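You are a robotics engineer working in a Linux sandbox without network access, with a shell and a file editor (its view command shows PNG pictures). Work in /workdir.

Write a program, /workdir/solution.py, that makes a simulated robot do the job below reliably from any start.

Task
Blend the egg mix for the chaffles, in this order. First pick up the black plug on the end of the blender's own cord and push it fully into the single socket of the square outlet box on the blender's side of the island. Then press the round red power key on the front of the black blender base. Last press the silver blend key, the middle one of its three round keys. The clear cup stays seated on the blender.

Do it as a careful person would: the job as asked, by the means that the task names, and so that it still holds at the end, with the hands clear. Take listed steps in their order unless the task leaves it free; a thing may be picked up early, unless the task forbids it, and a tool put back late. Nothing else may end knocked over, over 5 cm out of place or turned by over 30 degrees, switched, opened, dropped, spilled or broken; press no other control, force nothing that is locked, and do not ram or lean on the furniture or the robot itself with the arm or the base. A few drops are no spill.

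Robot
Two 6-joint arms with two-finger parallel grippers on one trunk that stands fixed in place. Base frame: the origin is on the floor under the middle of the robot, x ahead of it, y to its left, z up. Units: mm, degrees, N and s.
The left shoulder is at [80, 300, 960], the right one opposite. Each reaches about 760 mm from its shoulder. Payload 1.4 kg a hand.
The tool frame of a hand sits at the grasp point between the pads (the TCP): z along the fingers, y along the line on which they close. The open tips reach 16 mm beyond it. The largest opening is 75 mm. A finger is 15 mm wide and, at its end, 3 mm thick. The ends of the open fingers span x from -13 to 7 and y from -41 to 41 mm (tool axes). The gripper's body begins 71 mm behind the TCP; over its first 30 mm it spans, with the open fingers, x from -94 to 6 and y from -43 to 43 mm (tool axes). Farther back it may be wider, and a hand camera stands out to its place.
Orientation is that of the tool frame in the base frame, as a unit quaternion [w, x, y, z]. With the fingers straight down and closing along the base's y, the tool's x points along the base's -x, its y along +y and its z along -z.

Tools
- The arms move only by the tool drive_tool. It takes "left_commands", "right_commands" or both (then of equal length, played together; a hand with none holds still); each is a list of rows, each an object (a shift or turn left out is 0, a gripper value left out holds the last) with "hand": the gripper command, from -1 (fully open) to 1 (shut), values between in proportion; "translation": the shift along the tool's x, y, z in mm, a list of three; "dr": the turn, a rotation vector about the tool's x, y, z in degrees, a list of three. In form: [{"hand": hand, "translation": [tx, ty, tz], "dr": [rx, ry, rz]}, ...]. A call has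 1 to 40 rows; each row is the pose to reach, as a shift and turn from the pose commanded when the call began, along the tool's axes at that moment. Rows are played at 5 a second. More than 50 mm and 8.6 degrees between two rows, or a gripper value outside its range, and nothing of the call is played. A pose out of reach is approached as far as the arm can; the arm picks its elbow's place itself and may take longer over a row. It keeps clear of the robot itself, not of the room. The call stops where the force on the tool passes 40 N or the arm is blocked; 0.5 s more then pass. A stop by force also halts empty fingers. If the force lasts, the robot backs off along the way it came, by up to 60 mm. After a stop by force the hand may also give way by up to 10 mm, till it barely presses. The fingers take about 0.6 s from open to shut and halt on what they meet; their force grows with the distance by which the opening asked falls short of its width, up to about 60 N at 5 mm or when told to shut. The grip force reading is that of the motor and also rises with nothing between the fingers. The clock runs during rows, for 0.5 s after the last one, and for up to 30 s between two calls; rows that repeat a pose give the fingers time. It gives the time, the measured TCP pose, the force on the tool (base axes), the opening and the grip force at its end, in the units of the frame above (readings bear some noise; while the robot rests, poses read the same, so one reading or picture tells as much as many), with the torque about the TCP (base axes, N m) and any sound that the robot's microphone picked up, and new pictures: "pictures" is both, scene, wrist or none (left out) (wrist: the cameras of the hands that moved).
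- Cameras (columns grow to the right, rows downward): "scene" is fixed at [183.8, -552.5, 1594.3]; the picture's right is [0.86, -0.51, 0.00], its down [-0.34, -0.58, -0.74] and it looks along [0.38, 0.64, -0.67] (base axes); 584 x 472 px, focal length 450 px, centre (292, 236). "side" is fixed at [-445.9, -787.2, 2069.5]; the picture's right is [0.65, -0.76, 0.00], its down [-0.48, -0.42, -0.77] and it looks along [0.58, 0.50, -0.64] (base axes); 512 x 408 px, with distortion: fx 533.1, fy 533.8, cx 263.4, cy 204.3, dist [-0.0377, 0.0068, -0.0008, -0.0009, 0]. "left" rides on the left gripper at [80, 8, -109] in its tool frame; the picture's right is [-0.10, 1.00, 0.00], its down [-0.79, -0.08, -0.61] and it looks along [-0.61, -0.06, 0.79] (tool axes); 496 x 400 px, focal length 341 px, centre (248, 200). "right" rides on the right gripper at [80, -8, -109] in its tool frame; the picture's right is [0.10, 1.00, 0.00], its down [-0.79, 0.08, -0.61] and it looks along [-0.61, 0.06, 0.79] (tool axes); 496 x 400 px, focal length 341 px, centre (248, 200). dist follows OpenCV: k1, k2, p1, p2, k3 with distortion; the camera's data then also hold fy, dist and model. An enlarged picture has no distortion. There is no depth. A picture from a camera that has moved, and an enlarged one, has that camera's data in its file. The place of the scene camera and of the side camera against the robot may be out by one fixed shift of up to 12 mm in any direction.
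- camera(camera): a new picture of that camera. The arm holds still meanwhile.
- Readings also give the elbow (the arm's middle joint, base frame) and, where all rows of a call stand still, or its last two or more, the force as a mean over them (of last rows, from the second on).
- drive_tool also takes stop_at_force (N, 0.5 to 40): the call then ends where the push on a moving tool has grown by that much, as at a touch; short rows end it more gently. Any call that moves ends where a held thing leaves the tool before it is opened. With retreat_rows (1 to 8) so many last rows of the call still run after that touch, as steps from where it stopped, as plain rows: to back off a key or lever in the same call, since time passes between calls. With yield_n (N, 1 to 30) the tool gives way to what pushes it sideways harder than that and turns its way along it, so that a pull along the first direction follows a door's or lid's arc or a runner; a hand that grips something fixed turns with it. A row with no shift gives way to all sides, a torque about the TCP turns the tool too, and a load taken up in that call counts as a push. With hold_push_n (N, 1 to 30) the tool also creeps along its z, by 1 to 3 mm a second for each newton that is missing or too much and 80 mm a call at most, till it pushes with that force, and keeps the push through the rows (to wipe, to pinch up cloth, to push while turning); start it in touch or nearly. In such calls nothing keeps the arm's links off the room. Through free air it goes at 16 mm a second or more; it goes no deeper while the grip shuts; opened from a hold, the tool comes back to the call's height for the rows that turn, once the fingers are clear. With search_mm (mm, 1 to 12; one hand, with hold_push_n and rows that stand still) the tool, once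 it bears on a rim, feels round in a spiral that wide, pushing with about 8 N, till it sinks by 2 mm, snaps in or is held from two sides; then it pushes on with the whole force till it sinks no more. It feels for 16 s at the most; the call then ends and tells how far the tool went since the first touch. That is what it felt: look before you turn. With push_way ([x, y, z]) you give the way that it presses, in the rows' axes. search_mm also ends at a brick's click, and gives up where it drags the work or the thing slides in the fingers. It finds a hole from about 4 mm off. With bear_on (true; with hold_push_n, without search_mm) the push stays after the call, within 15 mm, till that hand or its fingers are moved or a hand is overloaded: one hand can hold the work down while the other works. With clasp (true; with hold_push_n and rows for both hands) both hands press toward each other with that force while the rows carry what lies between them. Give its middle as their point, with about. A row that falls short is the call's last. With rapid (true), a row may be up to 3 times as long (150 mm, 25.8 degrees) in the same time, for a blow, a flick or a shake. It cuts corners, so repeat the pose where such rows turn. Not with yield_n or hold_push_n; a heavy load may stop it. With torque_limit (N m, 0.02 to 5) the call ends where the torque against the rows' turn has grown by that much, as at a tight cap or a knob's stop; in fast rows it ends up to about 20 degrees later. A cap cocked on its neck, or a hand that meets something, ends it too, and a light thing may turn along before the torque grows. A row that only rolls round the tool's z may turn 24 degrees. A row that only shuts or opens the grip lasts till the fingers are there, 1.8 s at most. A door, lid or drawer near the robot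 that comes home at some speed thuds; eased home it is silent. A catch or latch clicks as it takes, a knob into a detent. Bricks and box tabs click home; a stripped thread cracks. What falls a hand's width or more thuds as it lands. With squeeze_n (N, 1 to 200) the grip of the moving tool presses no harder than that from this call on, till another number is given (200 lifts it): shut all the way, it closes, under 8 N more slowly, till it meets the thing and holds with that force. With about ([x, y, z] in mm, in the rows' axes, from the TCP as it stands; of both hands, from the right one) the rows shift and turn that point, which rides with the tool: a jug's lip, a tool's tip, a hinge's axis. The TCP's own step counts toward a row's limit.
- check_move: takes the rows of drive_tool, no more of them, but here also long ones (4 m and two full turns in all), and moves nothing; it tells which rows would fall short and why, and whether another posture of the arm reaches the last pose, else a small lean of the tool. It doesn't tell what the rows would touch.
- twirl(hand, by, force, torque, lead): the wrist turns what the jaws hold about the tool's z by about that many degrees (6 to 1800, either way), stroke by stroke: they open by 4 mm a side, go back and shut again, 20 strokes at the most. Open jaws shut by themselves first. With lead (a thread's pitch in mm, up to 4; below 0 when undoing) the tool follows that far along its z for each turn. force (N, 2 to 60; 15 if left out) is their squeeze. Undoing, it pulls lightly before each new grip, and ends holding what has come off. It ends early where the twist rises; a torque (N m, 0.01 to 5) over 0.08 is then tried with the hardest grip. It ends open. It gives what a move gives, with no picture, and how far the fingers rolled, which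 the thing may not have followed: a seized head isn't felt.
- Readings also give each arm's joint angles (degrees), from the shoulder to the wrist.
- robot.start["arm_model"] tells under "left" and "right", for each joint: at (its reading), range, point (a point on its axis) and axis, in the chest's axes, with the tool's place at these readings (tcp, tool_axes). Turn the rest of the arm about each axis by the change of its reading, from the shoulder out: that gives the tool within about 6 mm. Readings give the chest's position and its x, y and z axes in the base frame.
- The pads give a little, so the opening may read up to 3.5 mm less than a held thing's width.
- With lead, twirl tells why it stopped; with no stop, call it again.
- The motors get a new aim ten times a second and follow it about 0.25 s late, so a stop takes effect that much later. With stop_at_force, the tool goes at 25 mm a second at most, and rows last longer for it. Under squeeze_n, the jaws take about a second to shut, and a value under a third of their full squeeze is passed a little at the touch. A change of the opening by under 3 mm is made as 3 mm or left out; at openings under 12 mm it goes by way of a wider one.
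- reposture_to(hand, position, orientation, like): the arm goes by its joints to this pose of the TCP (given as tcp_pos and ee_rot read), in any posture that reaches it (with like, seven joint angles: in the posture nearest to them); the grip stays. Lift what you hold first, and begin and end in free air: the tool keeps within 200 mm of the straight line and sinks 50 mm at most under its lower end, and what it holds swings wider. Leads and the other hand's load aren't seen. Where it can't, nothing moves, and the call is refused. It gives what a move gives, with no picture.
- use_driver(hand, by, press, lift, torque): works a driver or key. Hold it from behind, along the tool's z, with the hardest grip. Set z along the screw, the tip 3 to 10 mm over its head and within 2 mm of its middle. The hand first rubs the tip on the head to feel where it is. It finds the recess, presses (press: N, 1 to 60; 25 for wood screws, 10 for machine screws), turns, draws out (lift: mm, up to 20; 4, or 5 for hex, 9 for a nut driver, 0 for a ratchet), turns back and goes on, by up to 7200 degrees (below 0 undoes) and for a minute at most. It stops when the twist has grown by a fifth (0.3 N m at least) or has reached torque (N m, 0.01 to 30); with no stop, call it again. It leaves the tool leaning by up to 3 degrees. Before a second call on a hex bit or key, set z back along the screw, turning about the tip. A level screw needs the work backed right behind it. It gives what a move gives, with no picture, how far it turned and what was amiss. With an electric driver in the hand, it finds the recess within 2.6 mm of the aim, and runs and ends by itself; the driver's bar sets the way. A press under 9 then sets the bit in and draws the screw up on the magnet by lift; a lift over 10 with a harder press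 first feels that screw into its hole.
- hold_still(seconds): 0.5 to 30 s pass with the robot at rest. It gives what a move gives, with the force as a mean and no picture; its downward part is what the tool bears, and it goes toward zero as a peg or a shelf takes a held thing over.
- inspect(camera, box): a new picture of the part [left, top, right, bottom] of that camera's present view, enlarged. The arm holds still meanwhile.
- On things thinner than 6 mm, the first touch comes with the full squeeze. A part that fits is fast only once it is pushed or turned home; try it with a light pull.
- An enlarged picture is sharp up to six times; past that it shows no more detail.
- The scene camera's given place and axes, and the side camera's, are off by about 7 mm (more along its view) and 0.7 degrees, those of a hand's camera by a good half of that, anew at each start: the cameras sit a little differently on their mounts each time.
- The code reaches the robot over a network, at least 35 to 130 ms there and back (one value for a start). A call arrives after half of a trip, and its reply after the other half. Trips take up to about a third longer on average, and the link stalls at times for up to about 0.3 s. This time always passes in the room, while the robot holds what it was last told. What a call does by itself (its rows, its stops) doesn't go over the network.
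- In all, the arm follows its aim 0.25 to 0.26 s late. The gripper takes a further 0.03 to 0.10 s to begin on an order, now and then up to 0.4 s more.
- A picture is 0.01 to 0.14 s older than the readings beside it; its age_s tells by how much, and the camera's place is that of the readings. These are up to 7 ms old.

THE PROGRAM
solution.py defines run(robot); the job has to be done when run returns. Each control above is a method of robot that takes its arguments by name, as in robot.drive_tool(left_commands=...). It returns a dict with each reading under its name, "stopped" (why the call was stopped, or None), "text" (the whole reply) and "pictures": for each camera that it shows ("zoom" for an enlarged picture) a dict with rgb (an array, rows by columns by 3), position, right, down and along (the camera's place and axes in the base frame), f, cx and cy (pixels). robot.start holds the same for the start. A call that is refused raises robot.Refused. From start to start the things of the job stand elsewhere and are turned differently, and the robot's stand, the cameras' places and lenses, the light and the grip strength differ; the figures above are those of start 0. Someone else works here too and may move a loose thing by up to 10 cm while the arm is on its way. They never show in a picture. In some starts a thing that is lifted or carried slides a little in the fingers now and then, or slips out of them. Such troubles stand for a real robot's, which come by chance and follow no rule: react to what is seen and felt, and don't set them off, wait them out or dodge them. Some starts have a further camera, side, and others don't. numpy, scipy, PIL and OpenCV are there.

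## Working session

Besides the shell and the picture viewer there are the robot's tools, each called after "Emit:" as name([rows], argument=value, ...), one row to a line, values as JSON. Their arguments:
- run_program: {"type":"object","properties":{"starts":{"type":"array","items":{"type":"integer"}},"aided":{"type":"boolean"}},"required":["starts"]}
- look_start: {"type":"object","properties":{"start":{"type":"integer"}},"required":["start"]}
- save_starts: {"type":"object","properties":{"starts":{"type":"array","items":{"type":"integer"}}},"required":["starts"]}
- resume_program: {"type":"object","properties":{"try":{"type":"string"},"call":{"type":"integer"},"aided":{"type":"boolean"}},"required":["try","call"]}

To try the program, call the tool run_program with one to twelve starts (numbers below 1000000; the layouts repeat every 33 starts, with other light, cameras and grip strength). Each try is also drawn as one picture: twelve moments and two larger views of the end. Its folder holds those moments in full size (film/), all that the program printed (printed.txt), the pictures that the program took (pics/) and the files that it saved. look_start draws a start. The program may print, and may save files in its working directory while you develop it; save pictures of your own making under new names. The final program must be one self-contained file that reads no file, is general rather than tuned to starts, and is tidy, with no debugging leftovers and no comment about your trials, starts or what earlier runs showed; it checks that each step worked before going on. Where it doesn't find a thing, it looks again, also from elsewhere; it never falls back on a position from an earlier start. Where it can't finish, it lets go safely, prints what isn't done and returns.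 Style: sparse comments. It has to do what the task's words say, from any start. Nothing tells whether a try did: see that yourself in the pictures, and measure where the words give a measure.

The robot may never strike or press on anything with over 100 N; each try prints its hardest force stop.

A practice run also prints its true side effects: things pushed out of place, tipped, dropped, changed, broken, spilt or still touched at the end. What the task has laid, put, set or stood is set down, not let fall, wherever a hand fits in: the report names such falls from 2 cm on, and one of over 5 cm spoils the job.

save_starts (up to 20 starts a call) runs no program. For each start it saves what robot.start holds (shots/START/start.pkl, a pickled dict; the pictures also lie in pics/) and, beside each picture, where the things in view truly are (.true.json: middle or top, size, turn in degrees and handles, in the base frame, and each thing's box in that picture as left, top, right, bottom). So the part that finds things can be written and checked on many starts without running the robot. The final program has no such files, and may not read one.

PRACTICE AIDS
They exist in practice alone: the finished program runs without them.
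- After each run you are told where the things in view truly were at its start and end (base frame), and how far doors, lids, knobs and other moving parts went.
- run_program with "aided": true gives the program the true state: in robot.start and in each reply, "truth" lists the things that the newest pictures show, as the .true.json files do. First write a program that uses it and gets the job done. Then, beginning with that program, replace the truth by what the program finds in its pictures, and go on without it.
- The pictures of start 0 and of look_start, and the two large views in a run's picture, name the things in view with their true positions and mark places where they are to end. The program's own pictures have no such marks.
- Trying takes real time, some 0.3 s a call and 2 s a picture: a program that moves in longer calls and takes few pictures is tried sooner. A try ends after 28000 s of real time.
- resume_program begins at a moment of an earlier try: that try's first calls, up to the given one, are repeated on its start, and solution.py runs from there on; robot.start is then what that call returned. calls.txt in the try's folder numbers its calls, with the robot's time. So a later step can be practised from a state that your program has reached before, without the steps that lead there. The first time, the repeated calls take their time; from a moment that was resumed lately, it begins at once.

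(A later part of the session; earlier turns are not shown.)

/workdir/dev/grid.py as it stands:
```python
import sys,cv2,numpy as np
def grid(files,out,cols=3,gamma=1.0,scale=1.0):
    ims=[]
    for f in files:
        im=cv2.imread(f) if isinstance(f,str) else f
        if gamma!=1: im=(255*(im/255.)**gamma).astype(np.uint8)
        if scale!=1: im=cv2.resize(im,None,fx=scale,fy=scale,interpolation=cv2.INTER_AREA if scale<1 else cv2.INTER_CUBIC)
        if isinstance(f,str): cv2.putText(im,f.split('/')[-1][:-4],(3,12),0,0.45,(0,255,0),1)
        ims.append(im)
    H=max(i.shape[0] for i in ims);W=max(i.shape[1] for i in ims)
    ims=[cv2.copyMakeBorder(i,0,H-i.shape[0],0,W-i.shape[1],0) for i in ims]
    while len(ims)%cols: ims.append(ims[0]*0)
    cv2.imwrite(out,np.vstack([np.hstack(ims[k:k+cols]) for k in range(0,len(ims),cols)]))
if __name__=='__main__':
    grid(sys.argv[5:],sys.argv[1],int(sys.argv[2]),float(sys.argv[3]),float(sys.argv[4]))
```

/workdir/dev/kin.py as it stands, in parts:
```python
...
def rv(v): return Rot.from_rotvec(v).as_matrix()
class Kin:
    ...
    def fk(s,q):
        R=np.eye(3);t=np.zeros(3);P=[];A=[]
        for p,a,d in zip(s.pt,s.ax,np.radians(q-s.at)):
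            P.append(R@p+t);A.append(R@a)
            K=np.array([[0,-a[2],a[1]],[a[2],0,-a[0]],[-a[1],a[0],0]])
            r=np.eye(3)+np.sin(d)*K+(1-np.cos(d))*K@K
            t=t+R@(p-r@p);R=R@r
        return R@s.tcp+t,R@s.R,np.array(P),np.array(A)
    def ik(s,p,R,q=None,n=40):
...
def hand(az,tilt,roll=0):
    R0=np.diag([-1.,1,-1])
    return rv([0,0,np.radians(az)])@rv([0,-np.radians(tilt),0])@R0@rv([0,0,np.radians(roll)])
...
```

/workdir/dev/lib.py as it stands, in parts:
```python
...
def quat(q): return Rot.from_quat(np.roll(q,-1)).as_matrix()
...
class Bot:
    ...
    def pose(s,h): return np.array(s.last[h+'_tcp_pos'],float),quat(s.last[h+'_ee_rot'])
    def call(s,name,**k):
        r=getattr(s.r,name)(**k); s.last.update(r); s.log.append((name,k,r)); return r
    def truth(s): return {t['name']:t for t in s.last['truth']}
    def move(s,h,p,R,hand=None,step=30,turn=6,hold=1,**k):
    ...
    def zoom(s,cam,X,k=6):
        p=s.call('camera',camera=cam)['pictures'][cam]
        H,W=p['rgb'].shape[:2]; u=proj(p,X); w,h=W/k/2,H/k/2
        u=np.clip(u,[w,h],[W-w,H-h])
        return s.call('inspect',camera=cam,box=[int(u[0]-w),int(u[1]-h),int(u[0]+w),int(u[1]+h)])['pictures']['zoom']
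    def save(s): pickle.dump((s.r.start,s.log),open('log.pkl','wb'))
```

View /workdir/view/a.png

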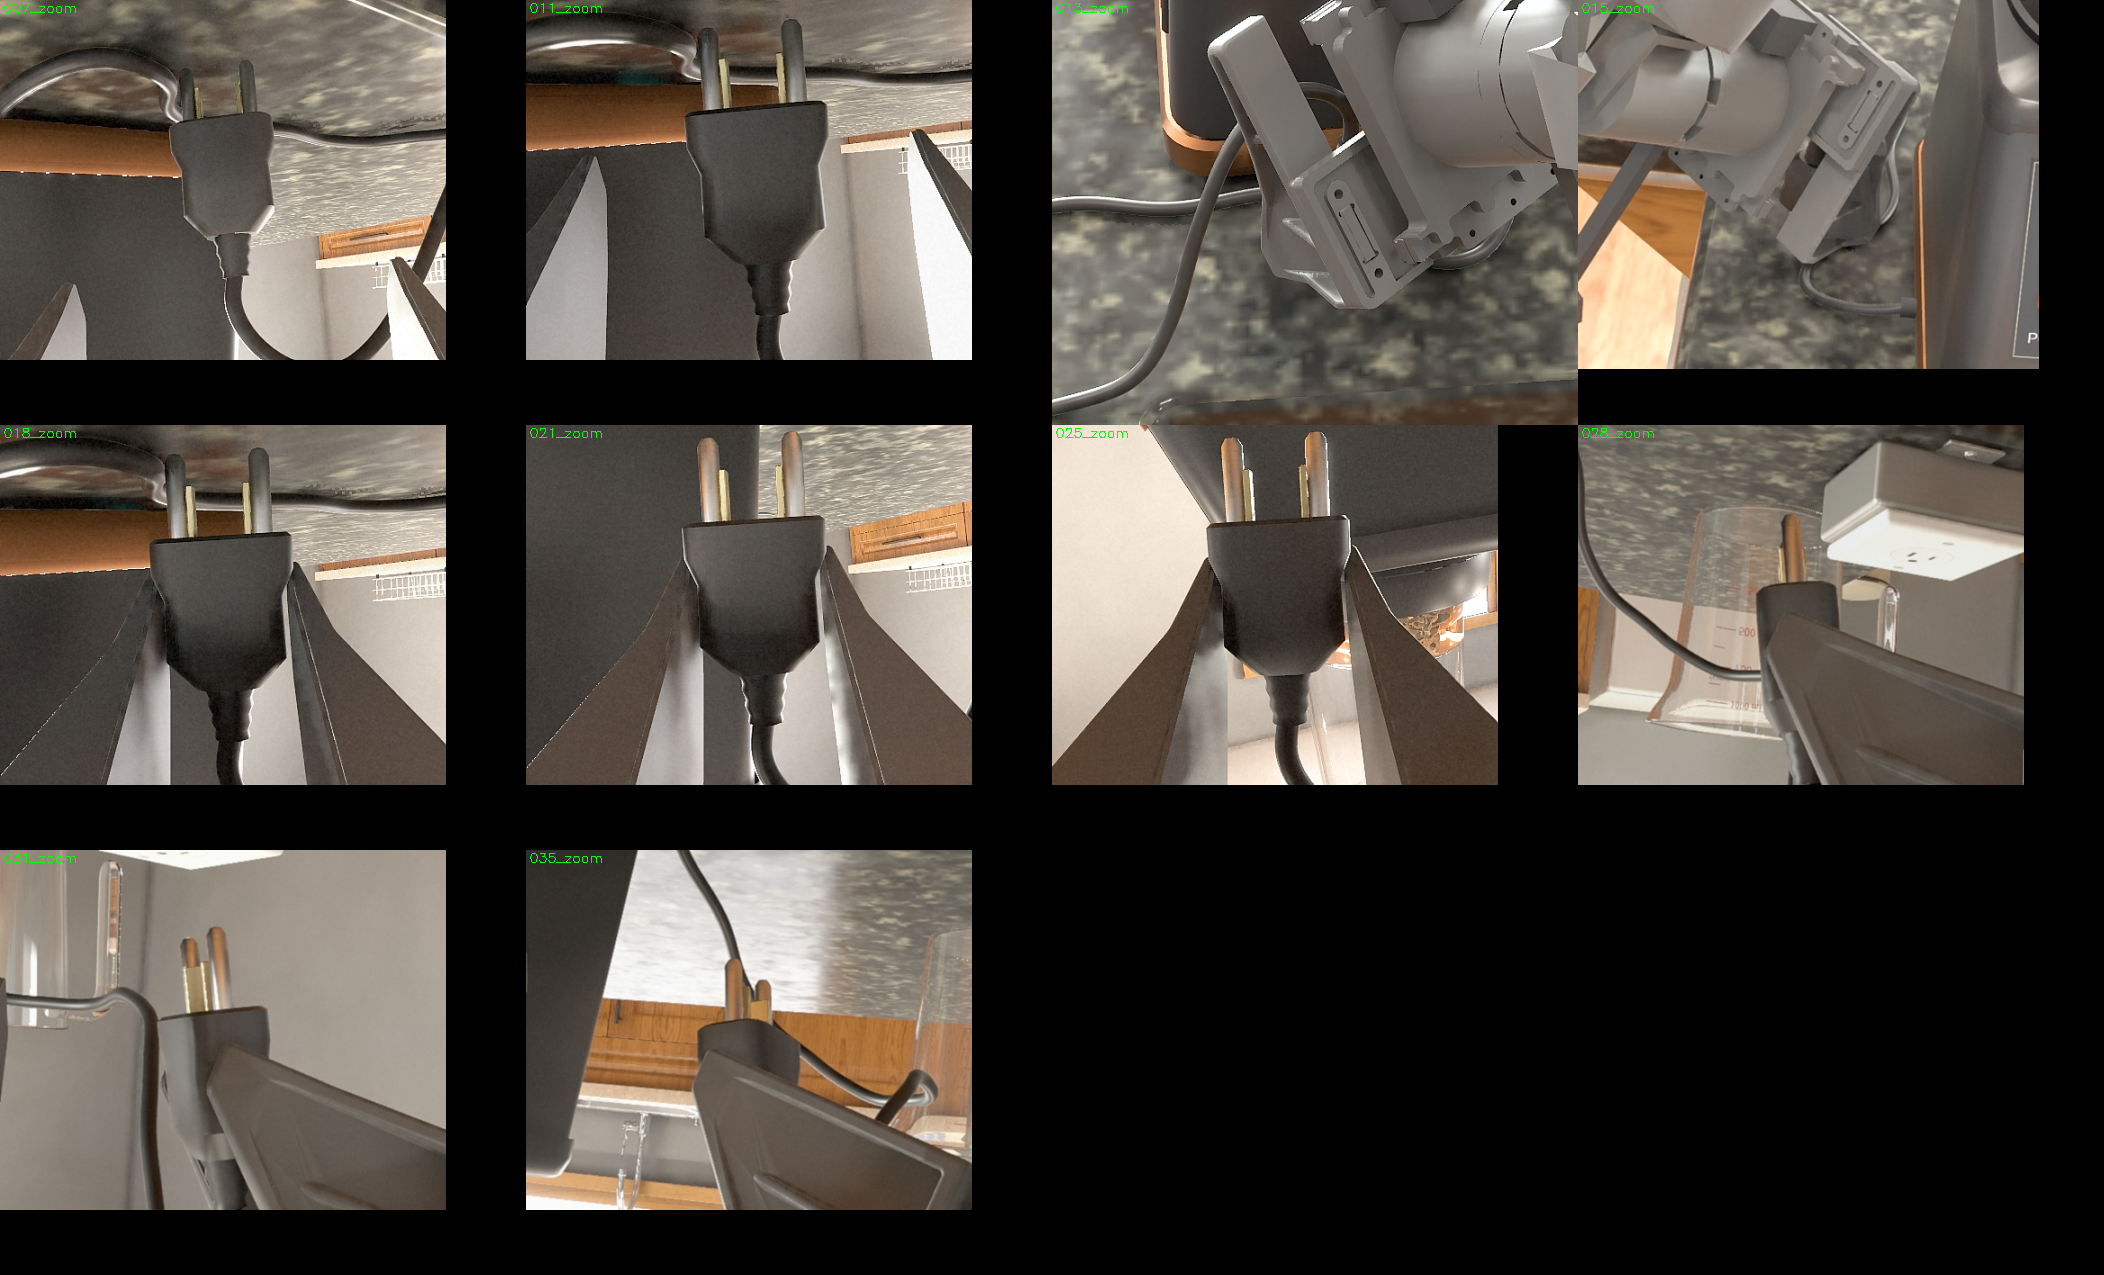

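```bash
cd /workdir; cat > solution.py <<'E'
import sys; sys.path.insert(0,'/workdir/dev')
from lib import *
def run(robot):
    b=Bot(robot); T=b.truth(); P=np.array(T['blender plug']['centre']); S=np.array(T['socket']['centre'])
    p,R=b.pose('left')
    b.move('left',p+[-30,0,170],hand(0,25))
    p,R=b.pose('right')
    b.move('right',p+[-30,0,170],hand(0,25))
    R=hand(0,55); G=P+[-3,0,4]
    b.move('left',G-R[:,2]*70,R); b.move('left',G-R[:,2]*70,R)
    b.move('left',G,R,step=15); b.move('left',G,R)
    b.call('drive_tool',left_commands=[{'hand':1}]*3)
    b.move('left',G+[-20,0,110],R,step=15)
    R=hand(45,60)
    b.move('left',S+[0,0,90],R)
    b.move('right',[480,0,1080],hand(60,50))
    def tr():
        b.call('camera',camera='left'); t=b.truth()['blender plug']; print(t, b.pose('left')[0]); return t
    for i in range(3):
        t=tr(); p,R1=b.pose('left')
        dy=(135-t['yaw']+90)%180-90
        R=rv([0,0,np.radians(dy)])@R1
        b.move('left',p+S+[0,0,11+33.5+5]-t['centre'],R)
    tr(); b.zoom('left',S+[0,0,25],1.5); b.zoom('right',S+[0,0,25],4); b.zoom('scene',S+[0,0,25]); b.zoom('side',S+[0,0,25])
    p,R=b.pose('left')
    r=b.call('drive_tool',left_commands=[{}]*3,hold_push_n=25,search_mm=5,push_way=(R.T@[0,0,-1]).tolist()); print(r['text'])
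    tr(); b.zoom('left',S+[0,0,25],1.5); b.zoom('right',S+[0,0,25],4); b.zoom('scene',S+[0,0,25]); b.zoom('side',S+[0,0,25])
    b.save()
E
```

```text
(no output)
```

Emit:
run_program(starts=[1], aided=true)

```text
start 1: the program ran to its end; ended at 43 s after 35 calls; force stops 0; side effects: blender plug is still touched; picture: runs/006_start1/film.png
truly, at the start (base frame, mm): blender plug middle [625.0, 89.0, 947.0], turned -90.0 degrees; socket middle [589.0, 313.0, 948.0], turned 135.0 degrees; power key middle [620.0, -86.0, 1016.0], slid to -0.0 (shut 0.0, open 2.0); blend key middle [647.0, -110.0, 1016.0], slid to -0.0 (shut 0.0, open 2.0); blender cord middle [667.0, 132.0, 937.0]; measuring jug middle [712.0, 387.0, 986.0], turned 135.0 degrees; pulse key middle [674.0, -134.0, 1016.0], slid to -0.0 (shut 0.0, open 2.0); blender base middle [704.0, -38.0, 1020.0], turned 139.0 degrees
truly, at the end (base frame, mm): blender plug middle [592.0, 310.0, 993.0], turned -41.0 degrees; socket middle [589.0, 313.0, 948.0], turned 135.0 degrees; power key middle [620.0, -86.0, 1016.0], slid to -0.0 (shut 0.0, open 2.0); blend key middle [647.0, -110.0, 1016.0], slid to -0.0 (shut 0.0, open 2.0); blender cord middle [646.0, 206.0, 952.0]; measuring jug middle [712.0, 387.0, 986.0], turned 135.0 degrees; pulse key middle [674.0, -134.0, 1016.0], slid to -0.0 (shut 0.0, open 2.0); blender lid middle [721.0, -25.0, 1107.0], turned 139.0 degrees; blender base middle [704.0, -38.0, 1020.0], turned 139.0 degrees; blender cup middle [721.0, -25.0, 1195.0], turned 139.0 degrees
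truly, parts that move: power key slides from 0 (shut) to 2 (open) mm: -0 at the start, -0 to -0 on the way, -0 at the end; blend key slides from 0 (shut) to 2 (open) mm: -0 at the start, -0 to -0 on the way, -0 at the end; pulse key slides from 0 (shut) to 2 (open) mm: -0 at the start, -0 to -0 on the way, -0 at the end
 40.0, 0.0, 71.5, 16.3, 110.3, 15.3] w 75.0 None
left err [  2.5   1.9 -19.1] [ 0.8  2.  -0.5] F [-0.6, 1.2, -3.4] q [25.6, 38.3, 0.0, 52.4, 39.3, 110.3, 15.2] w 29.6 None
left err [ 1.5 -7.1  4.8] [-1.5 -0.9 -1.1] F [2.3, -1.7, -0.6] q [9.7, 27.7, 0.0, 70.9, 35.4, 133.3, 35.5] w 29.6 None
right err [-1.3 -4.2  6.4] [ 0.1 -0.6 -0.4] F [-5.4, -3.1, -3.5] q [29.8, 24.3, 0.0, 61.8, 47.4, 67.9, -20.3] w 75.0 None
{'name': 'blender plug', 'centre': [594.0, 310.0, 1040.0], 'size': [32.0, 20.0, 67.0], 'yaw': -46.0, 'tilt': 2, 'foot_top_z': [1006.0, 1074.0]} [ 590.4  306.  1042.8]
left err [0.2 2.2 3.7] [ 0.2 -0.5  0.6] F [3.7, -1.5, 1.3] q [9.5, 26.7, 0.0, 81.4, 26.1, 134.4, 36.5] w 29.6 None
{'name': 'blender plug', 'centre': [589.0, 316.0, 1001.0], 'size': [32.0, 20.0, 67.0], 'yaw': -45.0, 'tilt': 3, 'foot_top_z': [967.0, 1036.0]} [ 585.6  311.2 1004. ]
left err [0.4 1.7 3.9] [-0.2 -0.1  0.2] F [3.3, -1.0, 1.2] q [9.7, 26.7, 0.0, 81.4, 26.1, 134.6, 36.8] w 29.6 None
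{'name': 'blender plug', 'centre': [589.0, 316.0, 1002.0], 'size': [32.0, 20.0, 67.0], 'yaw': -45.0, 'tilt': 3, 'foot_top_z': [967.0, 1036.0]} [ 586.   309.9 1004.4]
left err [-0.9  1.9  1.9] [ 0.3 -0.2  0.3] F [2.4, -0.4, 1.8] q [10.0, 26.7, 0.0, 82.1, 25.6, 135.2, 37.1] w 29.6 None
{'name': 'blender plug', 'centre': [588.0, 316.0, 999.0], 'size': [32.0, 20.0, 67.0], 'yaw': -44.0, 'tilt': 3, 'foot_top_z': [965.0, 1034.0]} [ 585.1  308.8 1001.8]
clock: 42.6
left_tcp_pos: [588.5, 300.9, 989.7]
left_ee_rot: [0.563, -0.398, 0.709, 0.15]
left_wrist_force: [4.8, 1.0, 8.9]
left_mean force: [1.18, -0.38, 7.76]
left_moment: [0.23, -0.13, 0.07]
left_grip_width: 29.6
left_grip_force: 49.9
left_joint angles: [12.4, 23.6, 0.0, 98.5, -0.4, 142.3, 40.5]
left_elbow: [182.9, 273.0, 1201.8]
right_tcp_pos: [478.9, -3.4, 1087.3]
right_ee_rot: [0.372, -0.451, 0.784, 0.208]
right_wrist_force: [-3.0, -2.3, -2.9]
right_mean force: [-4.08, -2.27, -2.85]
right_moment: [0.03, -0.05, -0.04]
right_grip_width: 75.0
right_grip_force: 0.0
right_joint angles: [29.9, 24.4, 0.0, 61.5, 47.4, 67.8, -20.3]
right_elbow: [171.9, -236.1, 1200.2]
left joints allow a turn about the tool's z of: [160.0, -70.0]
the left tool went since the first touch: [-4.1, -6.9, -1.5]
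chest position: [0.1, -0.1, 959.9]
chest axes: [[1.0, 0.0, 0.0001], [0.0, 1.0, 0.0001], [-0.0001, -0.0001, 1.0]]
{'name': 'blender plug', 'centre': [592.0, 310.0, 993.0], 'size': [32.0, 20.0, 67.0], 'yaw': -40.0, 'tilt': 20, 'foot_top_z': [955.0, 1031.0]} [588.5 300.9 989.7]
```

```bash
cd /workdir; python3 dev/grid.py view/a.png 4 0.8 0.85 $(ls runs/006_start1/pics/*zoom.png | grep -v 000_)
```

```text
(no output)
```

View /workdir/view/a.png

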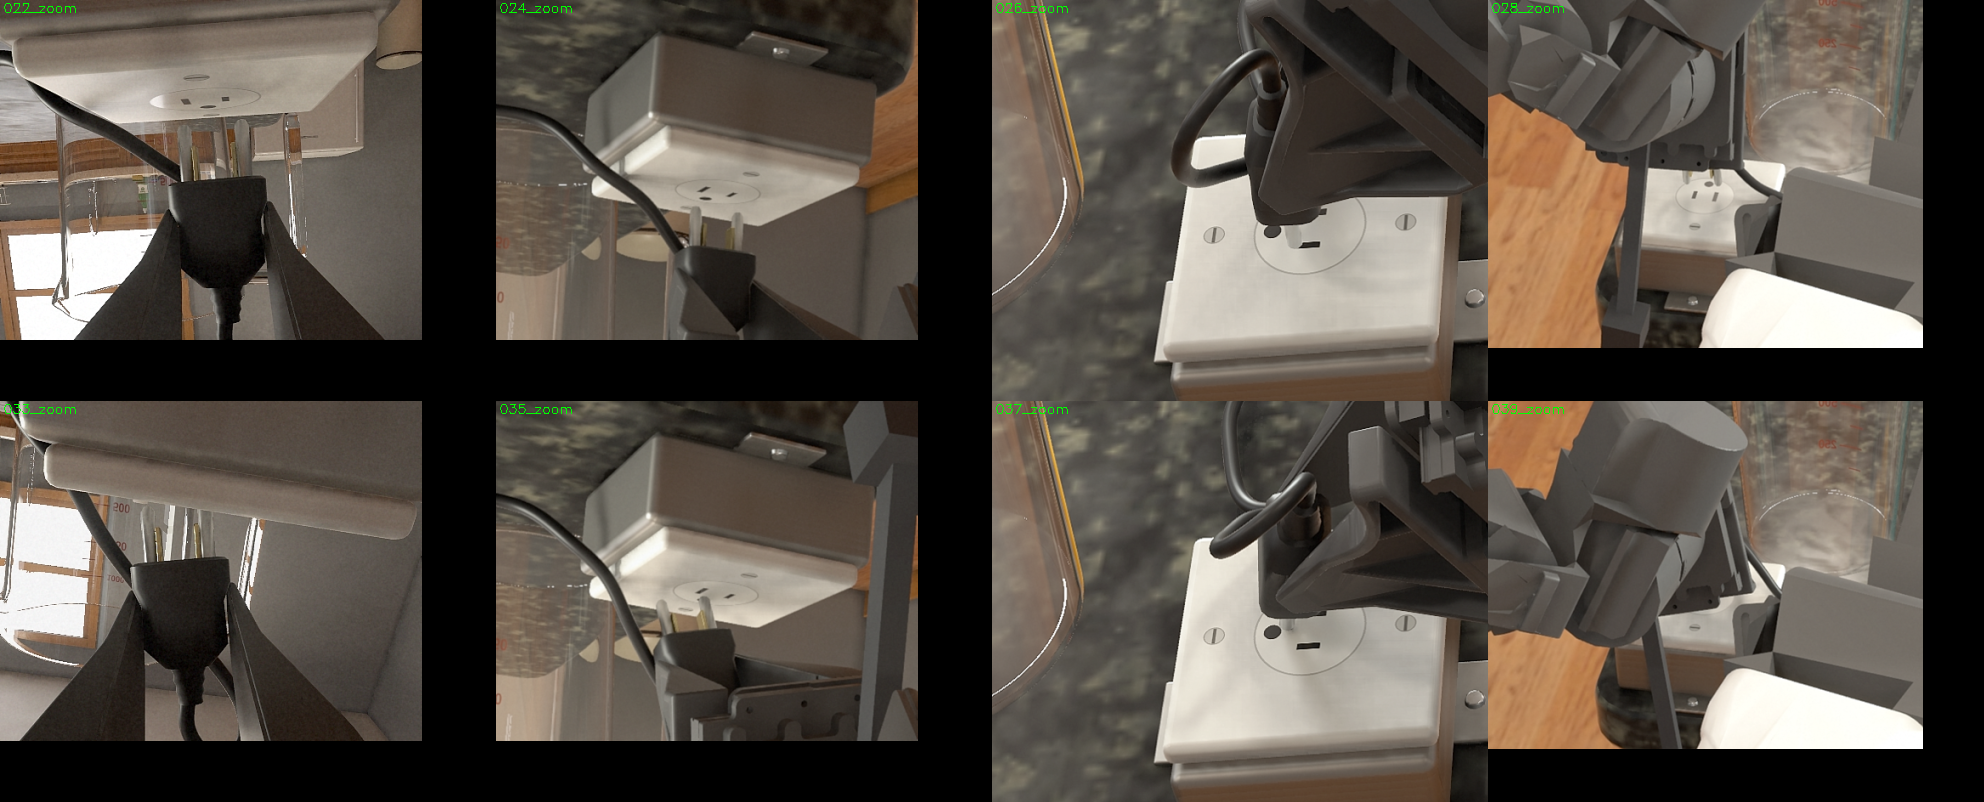

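```bash
cd /workdir; cat > solution.py <<'E'
import sys; sys.path.insert(0,'/workdir/dev')
from lib import *
def run(robot):
    b=Bot(robot); T=b.truth(); S=np.array(T['socket']['centre'])
    p,R=b.pose('left')
    b.move('left',p+[-30,0,170],hand(0,25),hand=1)
    def rel(d,w=(0,0,0),n=1):
        p,R=b.pose('left')
        r=b.call('drive_tool',left_commands=[dict(translation=list(map(float,d)),dr=list(map(float,w)))]*n)
        print(r['left_tcp_pos'],r['left_joint angles'],r['left_wrist_force'],r['left_moment'],r['stopped'])
    for az,t in [(45,55),(-45,55)]:
        R=hand(az,t)
        b.move('left',S+[0,0,90],R)
        b.move('left',S+[0,0,30],R)
        for i in range(8): rel(R.T@[0,0,-8],n=2)
        for i in range(8): rel(R.T@[0,0,8],n=2)
        b.move('left',S+[0,0,90],R)
    for k in range(3):
        for d in [1]*5+[-1]*10+[1]*5: rel(R.T@np.eye(3)[k]*d*1.5)
    b.save()
E
```

```text
(no output)
```

Emit:
run_program(starts=[1], aided=true)

```text
start 1: the program ran to its end; ended at 89 s after 99 calls; force stops 0; side effects: none; picture: runs/007_start1/film.png
truly, at the start (base frame, mm): blender plug middle [625.0, 89.0, 947.0], turned -90.0 degrees; socket middle [589.0, 313.0, 948.0], turned 135.0 degrees; power key middle [620.0, -86.0, 1016.0], slid to -0.0 (shut 0.0, open 2.0); blend key middle [647.0, -110.0, 1016.0], slid to -0.0 (shut 0.0, open 2.0); blender cord middle [667.0, 132.0, 937.0]; measuring jug middle [712.0, 387.0, 986.0], turned 135.0 degrees; pulse key middle [674.0, -134.0, 1016.0], slid to -0.0 (shut 0.0, open 2.0); blender base middle [704.0, -38.0, 1020.0], turned 139.0 degrees
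truly, at the end (base frame, mm): blender plug middle [625.0, 89.0, 947.0], turned -90.0 degrees; socket middle [589.0, 313.0, 948.0], turned 135.0 degrees; power key middle [620.0, -86.0, 1016.0], slid to -0.0 (shut 0.0, open 2.0); blend key middle [647.0, -110.0, 1016.0], slid to -0.0 (shut 0.0, open 2.0); measuring jug middle [712.0, 387.0, 986.0], turned 135.0 degrees; blender cord middle [667.0, 132.0, 937.0]; pulse key middle [674.0, -134.0, 1016.0], slid to -0.0 (shut 0.0, open 2.0); blender lid middle [721.0, -25.0, 1107.0], turned 139.0 degrees; blender base middle [704.0, -38.0, 1020.0], turned 139.0 degrees; blender cup middle [721.0, -25.0, 1195.0], turned 139.0 degrees
truly, parts that move: power key slides from 0 (shut) to 2 (open) mm: -0 at the start, -0 to -0 on the way, -0 at the end; blend key slides from 0 (shut) to 2 (open) mm: -0 at the start, -0 to -0 on the way, -0 at the end; pulse key slides from 0 (shut) to 2 (open) mm: -0 at the start, -0 to -0 on the way, -0 at the end
3] [-10.9, 34.0, 0.0, 60.2, 47.9, 47.6, -40.3] [-6.9, -3.4, -4.1] [0.01, -0.04, 0.05] None
[590.2, 310.3, 1029.8] [-11.0, 34.0, 0.0, 60.1, 48.1, 47.6, -40.4] [-2.4, -1.4, -1.9] [-0.02, -0.07, 0.03] None
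[590.0, 312.3, 1030.5] [-11.2, 34.0, 0.0, 59.9, 48.3, 47.6, -40.6] [-2.5, -0.7, -2.1] [0.0, 0.0, -0.04] None
[589.5, 312.7, 1031.7] [-11.3, 34.0, 0.0, 59.6, 48.6, 47.6, -40.7] [-2.4, -1.7, -2.8] [-0.02, -0.05, 0.03] None
[589.8, 313.1, 1034.9] [-11.3, 34.0, 0.0, 58.9, 49.1, 47.6, -40.7] [-3.8, -1.2, -2.6] [0.0, -0.04, 0.0] None
[589.7, 313.1, 1037.3] [-11.3, 34.1, 0.0, 58.4, 49.5, 47.6, -40.7] [-3.7, -1.3, -2.6] [-0.01, -0.05, 0.09] None
[589.5, 312.9, 1039.1] [-11.3, 34.1, 0.0, 58.0, 49.9, 47.6, -40.7] [-4.2, -2.3, -2.3] [-0.01, -0.05, 0.03] None
[589.4, 312.9, 1041.1] [-11.3, 34.1, 0.0, 57.5, 50.3, 47.6, -40.7] [-5.1, -1.9, -2.8] [0.0, -0.03, 0.06] None
[589.3, 313.0, 1041.1] [-11.3, 34.1, 0.0, 57.5, 50.3, 47.6, -40.7] [-1.8, -1.5, -0.5] [-0.02, 0.0, 0.03] None
[589.2, 312.4, 1039.6] [-11.2, 34.1, 0.0, 57.8, 50.1, 47.6, -40.6] [-5.1, -0.7, -1.6] [-0.03, -0.03, -0.01] None
[589.3, 312.9, 1039.0] [-11.3, 34.0, 0.0, 58.1, 49.9, 47.6, -40.7] [2.7, 0.9, 1.8] [0.02, 0.08, 0.04] None
[589.6, 313.0, 1036.6] [-11.3, 34.0, 0.0, 58.6, 49.5, 47.6, -40.7] [2.3, 0.8, 1.4] [-0.02, 0.1, 0.0] None
[589.7, 312.8, 1035.2] [-11.3, 34.0, 0.0, 58.9, 49.1, 47.6, -40.7] [3.1, 0.5, 0.5] [-0.04, 0.09, 0.05] None
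[589.9, 312.8, 1033.7] [-11.3, 34.0, 0.0, 59.3, 48.8, 47.6, -40.7] [3.0, 0.7, 2.2] [0.01, 0.05, 0.01] None
[589.8, 312.6, 1031.0] [-11.3, 34.0, 0.0, 59.9, 48.4, 47.6, -40.7] [5.9, 1.7, 2.8] [-0.04, 0.07, 0.01] None
[589.8, 313.0, 1030.2] [-11.3, 34.0, 0.0, 60.1, 48.2, 47.6, -40.7] [3.2, 0.7, 2.6] [-0.01, 0.09, 0.01] None
[590.1, 312.9, 1026.1] [-11.3, 33.9, 0.0, 60.9, 47.5, 47.6, -40.7] [4.9, 1.8, 2.7] [-0.04, 0.09, 0.01] None
[589.8, 312.7, 1023.4] [-11.3, 33.9, 0.0, 61.5, 47.0, 47.6, -40.7] [4.8, 1.1, 1.7] [-0.01, 0.05, 0.0] None
[589.8, 313.0, 1023.6] [-11.3, 33.9, 0.0, 61.5, 47.1, 47.6, -40.7] [6.2, 1.4, 2.6] [0.01, 0.07, 0.05] None
[589.7, 313.2, 1023.9] [-11.3, 34.0, 0.0, 61.3, 47.3, 47.6, -40.7] [-4.1, -1.6, -2.5] [0.02, -0.09, 0.07] None
[589.6, 313.3, 1024.9] [-11.3, 34.0, 0.0, 61.1, 47.4, 47.6, -40.7] [-5.7, -2.0, -4.6] [0.03, -0.09, 0.06] None
[590.2, 313.1, 1028.0] [-11.3, 34.0, 0.0, 60.5, 47.7, 47.6, -40.7] [-2.5, -1.2, -1.9] [0.0, -0.07, -0.02] None
[589.9, 313.1, 1030.3] [-11.3, 34.0, 0.0, 60.0, 48.2, 47.6, -40.7] [-5.6, -2.7, -4.8] [0.02, -0.06, 0.02] None
```

```bash
cd /workdir; sed -n 1,42p runs/007_start1/printed.txt | cut -c1-170; cat > dev/stiff.py <<'E'
import sys; sys.path.insert(0,'/workdir/dev')
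from lib import *
st,log=pickle.load(open(sys.argv[1]+'/log.pkl','rb'))
k=Kin(st,'left'); 
p=np.array(st['left_tcp_pos']);R=quat(st['left_ee_rot']); qc=k.at.copy()
D=[];T=[]
np.set_printoptions(precision=2)
for n,a,r in log:
    if 'left_commands' not in a: continue
    row=a['left_commands'][-1]
    p=p+R@row.get('translation',[0,0,0]); R=R@rv(np.radians(row.get('dr',[0,0,0])))
    qc,e=k.ik(p,R,qc)
    q=np.array(r['left_joint angles'])[k.idx]; x,Rm,P,A=k.fk(q)
    F=np.array(r['left_wrist_force']);M=np.array(r['left_moment'])
    tau=np.cross(A,x-P)@F/1000+A@M
    D.append(qc-q);T.append(tau)
    if len(D)<20: print(qc-q,tau,round(e,1), x-r['left_tcp_pos'])
D=np.array(D);T=np.array(T)
for j in range(6):
    c=np.polyfit(np.radians(D[:,j]),T[:,j],1); print(j,c,np.std(T[:,j]-np.polyval(c,np.radians(D[:,j]))),np.std(T[:,j]))
E
python3 dev/stiff.py runs/007_start1
```

```text
left err [ 1.2 -0.1 -3.8] [-0.2  0.4 -0. ] F [-0.6, 0.3, -3.1] q [-0.1, -3.4, 0.0, 92.3, 66.5, 89.8, 0.0] w 0.0 None
left err [-2.6  1.1  8.2] [-0.1 -0.5 -0.4] F [-2.2, 0.8, 0.4] q [8.1, 30.5, 0.0, 62.8, 45.5, 130.6, 37.1] w 0.0 None
left err [1.5 0.3 4.9] [ 0.  -0.3 -0. ] F [0.0, 1.2, 2.0] q [8.2, 31.0, 0.0, 76.5, 31.7, 131.0, 37.4] w 0.0 None
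[590.5, 312.9, 974.5] [8.3, 31.2, 0.0, 78.0, 30.0, 131.0, 37.5] [-0.8, 0.1, 2.5] [-0.02, 0.1, -0.08] None
[591.1, 313.2, 969.3] [8.3, 31.4, 0.0, 79.2, 28.5, 131.5, 37.5] [2.8, -0.9, 3.9] [-0.09, 0.09, -0.05] None
[591.3, 314.7, 968.5] [8.5, 31.4, 0.0, 79.9, 27.3, 132.8, 37.4] [2.3, -1.3, 8.0] [-0.06, 0.08, -0.02] None
[591.5, 314.3, 967.8] [8.9, 31.3, 0.0, 80.8, 25.8, 134.1, 37.3] [1.4, -2.7, 8.1] [-0.05, 0.01, 0.03] None
[591.5, 314.2, 967.1] [9.1, 30.9, 0.0, 82.1, 24.0, 134.5, 37.1] [-0.8, -3.7, 8.7] [-0.06, 0.03, 0.03] None
[591.5, 314.3, 966.6] [9.3, 30.8, 0.0, 83.0, 22.8, 135.2, 36.9] [-2.5, -4.6, 11.2] [-0.01, 0.03, 0.01] None
[591.6, 314.2, 966.1] [9.5, 30.6, 0.0, 83.9, 21.3, 135.9, 36.7] [-4.2, -4.0, 12.6] [-0.03, 0.02, -0.01] None
[591.8, 314.1, 965.4] [9.7, 30.4, 0.0, 85.0, 19.6, 137.0, 36.6] [-6.3, -4.3, 13.4] [-0.03, 0.05, 0.03] None
[591.6, 314.0, 965.8] [9.7, 30.4, 0.0, 85.0, 19.7, 137.0, 36.6] [-9.8, -4.5, 9.4] [0.07, -0.16, 0.17] None
[591.7, 314.3, 966.4] [9.5, 30.4, 0.0, 84.3, 20.8, 136.0, 36.6] [-11.7, -2.3, 6.6] [0.07, -0.14, 0.13] None
[591.4, 314.5, 967.0] [9.1, 30.4, 0.0, 83.6, 22.1, 134.7, 36.6] [-10.2, -1.0, 4.9] [0.07, -0.11, 0.07] None
[591.2, 314.6, 968.0] [8.8, 30.4, 0.0, 82.8, 23.4, 133.6, 36.9] [-9.1, -0.5, 2.2] [0.06, -0.08, 0.0] None
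[590.8, 314.8, 968.4] [8.6, 30.7, 0.0, 81.5, 25.4, 132.8, 37.2] [-6.9, 0.6, 0.7] [0.06, -0.03, 0.01] None
[588.5, 313.8, 969.1] [8.5, 30.7, 0.0, 80.7, 27.2, 132.2, 37.5] [-7.2, 2.2, -1.0] [0.04, -0.03, 0.04] None
[588.6, 313.9, 972.1] [8.5, 31.0, 0.0, 79.3, 28.8, 132.2, 37.5] [-4.7, 0.9, -1.0] [0.07, -0.03, 0.03] None
[588.5, 313.9, 976.2] [8.5, 31.2, 0.0, 77.9, 30.6, 132.2, 37.5] [-4.1, 2.0, -1.6] [0.08, -0.04, 0.07] None
left err [ 0.7 -0.2  3.1] [-0.5 -0.8  0.1] F [-8.4, 1.5, -3.0] q [8.2, 31.3, 0.0, 62.7, 44.9, 130.8, 37.9] w 0.0 None
left err [ 0.7 -0.2 -1.6] [0.1 0.6 0.5] F [-5.2, -3.0, -1.8] q [-11.3, 34.0, 0.0, 58.8, 49.2, 47.5, -40.3] w 0.0 None
left err [ 0.9  0.8 -4.8] [ 0.2  0.7 -0.4] F [1.1, -0.6, -0.1] q [-11.5, 33.7, 0.0, 73.4, 35.8, 46.9, -41.5] w 0.0 None
[590.8, 313.4, 968.8] [-11.5, 33.7, 0.0, 74.6, 34.2, 46.6, -41.5] [3.5, 0.2, 3.7] [0.04, 0.1, 0.1] None
[591.0, 312.0, 968.4] [-11.7, 33.5, 0.0, 75.8, 32.6, 45.4, -41.5] [3.2, 1.3, 4.8] [0.05, -0.03, 0.05] None
[590.8, 311.5, 967.7] [-11.8, 33.2, 0.0, 76.9, 31.2, 44.8, -41.4] [-0.3, 0.5, 4.5] [0.09, 0.04, 0.03] None
[590.8, 311.5, 967.2] [-12.0, 32.7, 0.0, 78.3, 29.4, 44.2, -41.4] [1.3, 3.0, 7.9] [0.01, 0.07, 0.01] None
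[591.3, 311.8, 966.3] [-12.2, 32.5, 0.0, 79.2, 28.1, 43.4, -41.3] [-0.8, 4.6, 9.7] [0.03, -0.02, 0.02] None
[591.4, 312.0, 965.8] [-12.4, 32.3, 0.0, 80.1, 26.8, 42.8, -41.2] [-2.0, 4.0, 10.5] [0.1, 0.01, -0.03] None
[591.2, 312.0, 965.2] [-12.5, 31.9, 0.0, 81.4, 25.1, 42.4, -41.0] [-4.0, 3.4, 12.7] [0.08, -0.02, 0.04] None
[591.3, 312.3, 964.7] [-12.7, 31.7, 0.0, 82.4, 23.6, 41.7, -40.8] [-6.9, 4.3, 13.2] [0.15, 0.01, 0.04] None
[591.1, 312.3, 965.1] [-12.7, 31.6, 0.0, 82.3, 23.7, 41.7, -40.8] [-8.7, 2.0, 9.4] [0.01, -0.17, -0.13] None
[591.2, 311.9, 965.6] [-12.5, 31.7, 0.0, 81.7, 24.8, 42.5, -40.8] [-11.2, -0.6, 5.3] [-0.08, -0.12, -0.05] None
[591.0, 311.7, 966.6] [-12.1, 31.7, 0.0, 80.8, 26.2, 43.9, -40.8] [-9.4, -1.1, 3.7] [-0.05, -0.07, -0.02] None
[590.9, 311.4, 967.0] [-11.9, 32.2, 0.0, 79.3, 28.2, 44.4, -41.0] [-8.2, -1.0, 2.0] [-0.08, -0.01, 0.01] None
[590.7, 311.1, 967.7] [-11.7, 32.2, 0.0, 78.7, 29.3, 45.2, -41.1] [-8.6, -2.3, 0.9] [-0.04, -0.08, -0.02] None
[588.9, 311.5, 969.6] [-11.6, 32.4, 0.0, 77.5, 31.2, 45.7, -41.2] [-7.8, -1.5, -0.8] [-0.07, -0.07, -0.02] None
[588.2, 311.7, 974.9] [-11.6, 32.5, 0.0, 75.8, 33.3, 45.8, -41.3] [-5.7, -1.0, 0.3] [-0.1, -0.03, 0.01] None
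[588.7, 312.0, 980.0] [-11.7, 32.8, 0.0, 74.0, 35.3, 45.8, -41.3] [-4.9, -0.8, -0.9] [-0.05, -0.07, 0.01] None
left err [ 0.1  0.6 -2.4] [ 0.3 -0.1  0.1] F [-6.4, -2.2, -2.8] q [-11.5, 33.4, 0.0, 60.2, 48.1, 47.1, -40.9] w 0.0 None
[590.6, 313.6, 1037.3] [-11.4, 33.8, 0.0, 59.2, 48.5, 47.2, -40.9] [-3.8, -0.6, -0.8] [-0.07, 0.0, -0.09] None
[590.9, 314.0, 1037.2] [-11.5, 33.9, 0.0, 59.1, 48.6, 47.1, -40.9] [-10.9, -3.9, -5.3] [0.01, -0.08, -0.03] None
[593.5, 314.3, 1036.7] [-11.5, 34.6, 0.0, 58.0, 48.9, 47.1, -40.9] [-10.7, -3.1, -4.3] [0.02, -0.11, -0.01] None
[ 0.07 -0.49 -0.36  0.45  0.19 -0.03] [-0.15  0.78  0.99  0.27  0.1   0.03] 0.0 [ 0.37 -0.07 -0.09]
[ 0.24  0.54 -0.06 -0.22  0.72  0.32] [-0.4  -0.34  0.23  0.44  0.17 -0.14] 0.0 [ 0.04 -0.02  0.18]
[ 0.25  0.59  0.69 -0.67  0.68  0.45] [-0.58 -0.94 -0.63 -0.13  0.25 -0.1 ] 0.0 [ 0.14  0.13 -0.28]
[ 0.14  0.56  0.74 -0.69  0.68  0.35] [ 0.02 -1.17 -0.65 -0.04  0.13 -0.12] 0.1 [ 0.41 -0.48  0.19]
[ 0.14  0.61  0.99 -0.89  0.17  0.34] [ 0.57 -1.86 -1.98 -0.91 -0.08  0.09] 0.1 [-0.07  0.46 -0.42]
[-0.07  0.91  1.66 -1.37 -1.13  0.44] [ 0.75 -3.93 -3.39 -1.31  0.21  0.09] 0.1 [ 0.06  0.35 -0.1 ]
[-0.48  1.36  2.06 -1.53 -2.43  0.53] [ 1.43 -4.06 -3.35 -1.26  0.11  0.16] 0.1 [0.29 0.23 0.37]
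[-0.68  2.16  2.   -1.36 -2.84  0.73] [ 1.93 -4.36 -3.13 -0.97  0.09  0.12] 0.1 [ 0.56 -0.5   0.45]
[-0.89  2.71  2.26 -1.78 -3.54  0.92] [ 2.4  -5.61 -3.7  -1.    0.25  0.05] 0.1 [ 0.2  -0.61 -0.58]
[-1.1   3.4   2.46 -1.87 -4.25  1.11] [ 2.08 -6.34 -3.85 -0.89  0.5  -0.01] 0.1 [ 0.55 -0.67 -0.09]
[-1.3   4.14  2.39 -1.75 -5.35  1.21] [ 2.17 -6.71 -3.67 -0.64  0.68 -0.07] 0.1 [0.25 0.25 0.28]
[-1.3   3.6   1.37 -0.29 -5.35  1.21] [ 2.08 -4.91 -1.63  0.24  0.72 -0.04] 0.1 [ 0.15  0.4  -0.33]
[-1.09  3.1   0.97  0.21 -4.34  1.21] [ 0.93 -3.51 -0.09  1.01  0.86 -0.19] 0.1 [ 0.27 -0.46 -0.03]
[-0.68  2.65  0.51  0.52 -3.04  1.22] [ 0.31 -2.63  0.29  1.06  0.78 -0.23] 0.1 [ 0.28 -0.03 -0.49]
[-0.38  2.25  0.08  0.85 -1.94  0.93] [ 0.13 -1.25  1.08  1.26  0.53 -0.26] 0.1 [ 0.49 -0.17 -0.41]
[-0.17  1.6   0.08  0.51 -1.13  0.63] [-0.43 -0.43  1.23  1.15  0.48 -0.25] 0.1 [ 0.35 -0.55 -0.22]
[-0.07  1.3  -0.49  0.38 -0.53  0.34] [-1.3   0.41  1.97  1.47  0.6  -0.28] 0.1 [ 0.54  0.06 -0.2 ]
[-0.06  0.75 -0.54  0.48 -0.52  0.34] [-0.57  0.42  1.37  0.98  0.32 -0.18] 0.1 [ 0.61 -0.06 -0.12]
[-0.05  0.36 -0.66  0.41 -0.52  0.35] [-1.18  0.7   1.47  0.96  0.45 -0.17] 0.1 [ 0.1   0.03 -0.63]
0 [-86.74   0.18] 0.884317708512695 1.0703593738493153
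1 [-68.91  -0.18] 1.38237479063032 2.031547775335217
2 [-118.99    0.67] 0.9251195697697958 1.9107549811730995
3 [79.12  0.45] 0.8461852208411557 1.2099669815939953
4 [-8.42  0.  ] 0.2711778934506858 0.3628790339943838
5 [-9.82  0.01] 0.1823016650113205 0.1964420105894673
```

```bash
cd /workdir; python3 - <<'E'
import cv2,numpy as np,json
def crop(f,x0,y0,x1,y1,k):
    im=cv2.imread(f)[y0:y1,x0:x1]; im=(255*(im/255.)**.7).astype(np.uint8)
    im=cv2.resize(im,None,fx=k,fy=k,interpolation=cv2.INTER_CUBIC)
    for x in range((x0+19)//20*20,x1,20): cv2.line(im,(int((x-x0+.5)*k),0),(int((x-x0+.5)*k),8),(0,255,0)); cv2.putText(im,str(x),(int((x-x0)*k)-10,20),0,.35,(0,255,0))
    for y in range((y0+19)//20*20,y1,20): cv2.line(im,(0,int((y-y0+.5)*k)),(8,int((y-y0+.5)*k)),(0,255,0)); cv2.putText(im,str(y),(10,int((y-y0)*k)+4),0,.35,(0,255,0))
    print(open(f[:-3]+'json').read())
    return im
cv2.imwrite('view/a.png',np.hstack([crop('runs/005_start1/pics/011_zoom.png',150,0,360,400,2.5),crop('runs/004_start1/pics/024_zoom.png',160,0,360,400,2.5),crop('runs/004_start1/pics/012_zoom.png',170,20,330,340,3.125)]))
E
```

```text
{"position": [491.0, 96.0, 947.2], "right": [0.0524, 0.9957, 0.0759], "down": [-0.053, -0.0733, 0.996], "along": [0.9972, -0.0561, 0.0489], "f": 681.5, "cx": 248.0, "cy": 236.0, "age_s": 0.023}
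{"position": [457.0, 177.6, 994.2], "right": [0.4725, 0.878, 0.0765], "down": [-0.0839, -0.0417, 0.9956], "along": [0.8774, -0.4769, 0.054], "f": 851.9, "cx": 258.0, "cy": 462.5, "age_s": 0.028}
{"position": [492.3, 244.7, 1065.7], "right": [0.7952, 0.606, 0.0216], "down": [0.1412, -0.2195, 0.9653], "along": [0.5897, -0.7645, -0.2601], "f": 849.3, "cx": 216.8, "cy": 431.8, "age_s": 0.055}
```

View /workdir/view/a.png

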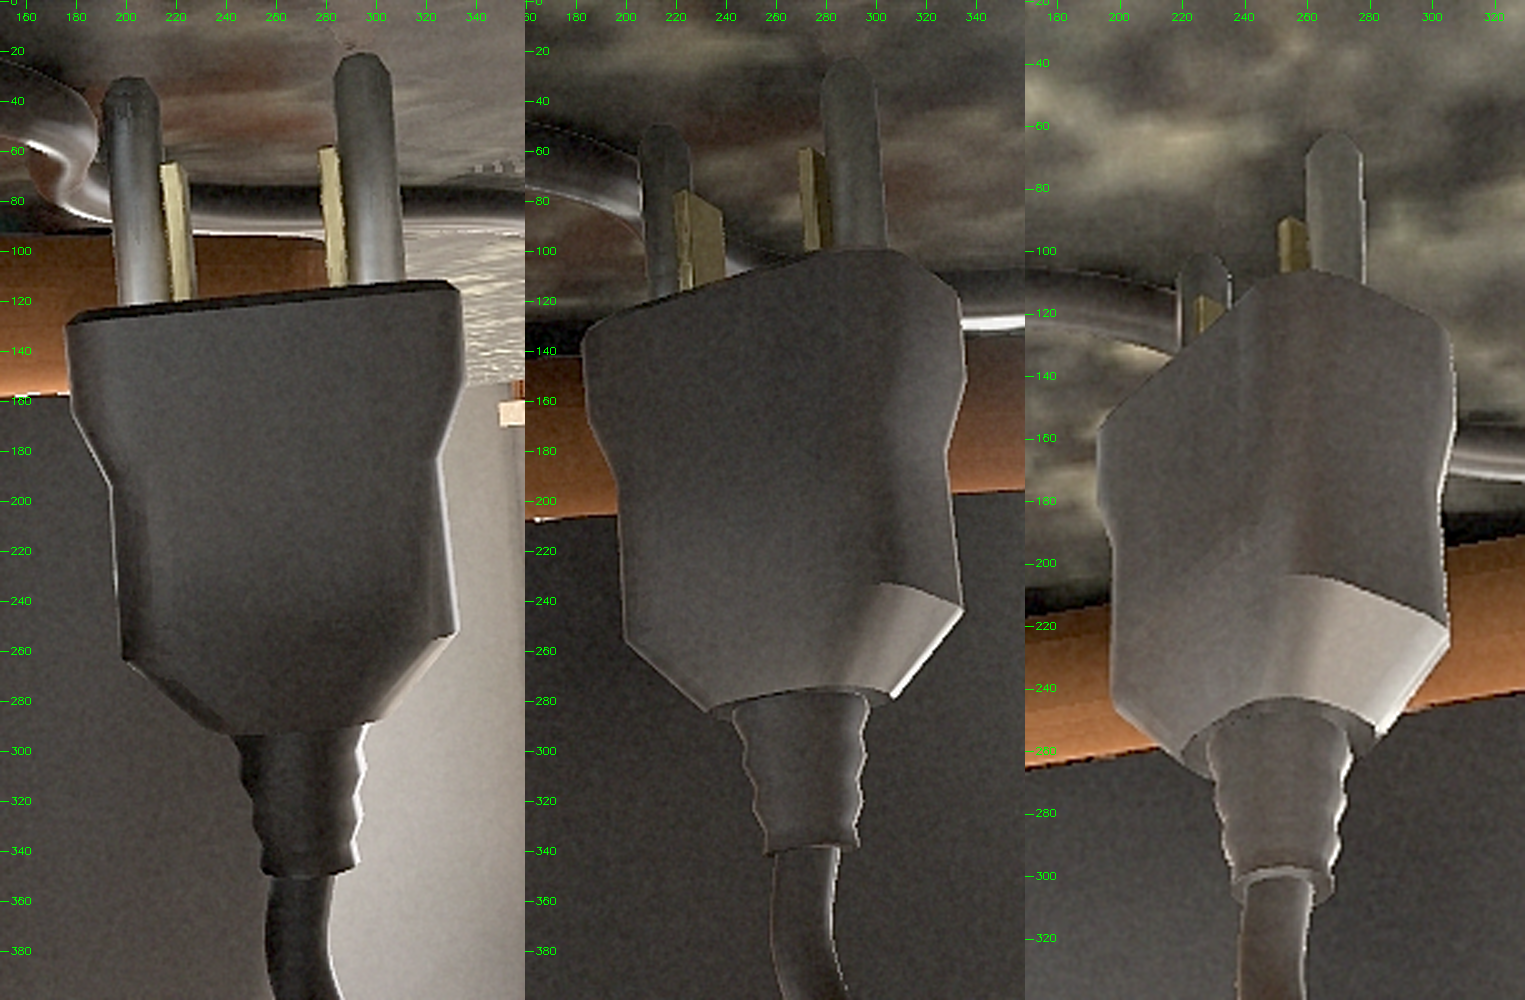

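```bash
cd /workdir; cat > solution.py <<'E'
import sys; sys.path.insert(0,'/workdir/dev')
from lib import *
def polar(h,az,r,z):
    a=np.radians(az); return np.array([60+r*np.cos(a),(300 if h=='left' else -300)+r*np.sin(a),z])
def run(robot):
    b=Bot(robot); T=b.truth()
    for h in ('left','right'):
        p,R=b.pose(h); b.move(h,[min(p[0]-20,350),p[1],1085],hand(0,25),step=45)
    def tiles(h):
        b.call('camera',camera=h)
        for x in (0,248): b.call('inspect',camera=h,box=[x,0,x+248,200])
    b.move('right',polar('right',28,380,1090),hand(35,35),step=45,turn=8); tiles('right')
    b.move('left',polar('left',3,400,1100),hand(3,22),step=45,turn=8); b.call('camera',camera='left'); b.call('inspect',camera='left',box=[100,0,396,238])
    b.move('left',polar('left',-24,430,1085),hand(-24,28),step=45,turn=8); tiles('left')
    b.move('left',polar('left',-8,470,1085),hand(-50,38),step=45,turn=8); tiles('left')
    b.save()
E
```

```text
(no output)
```

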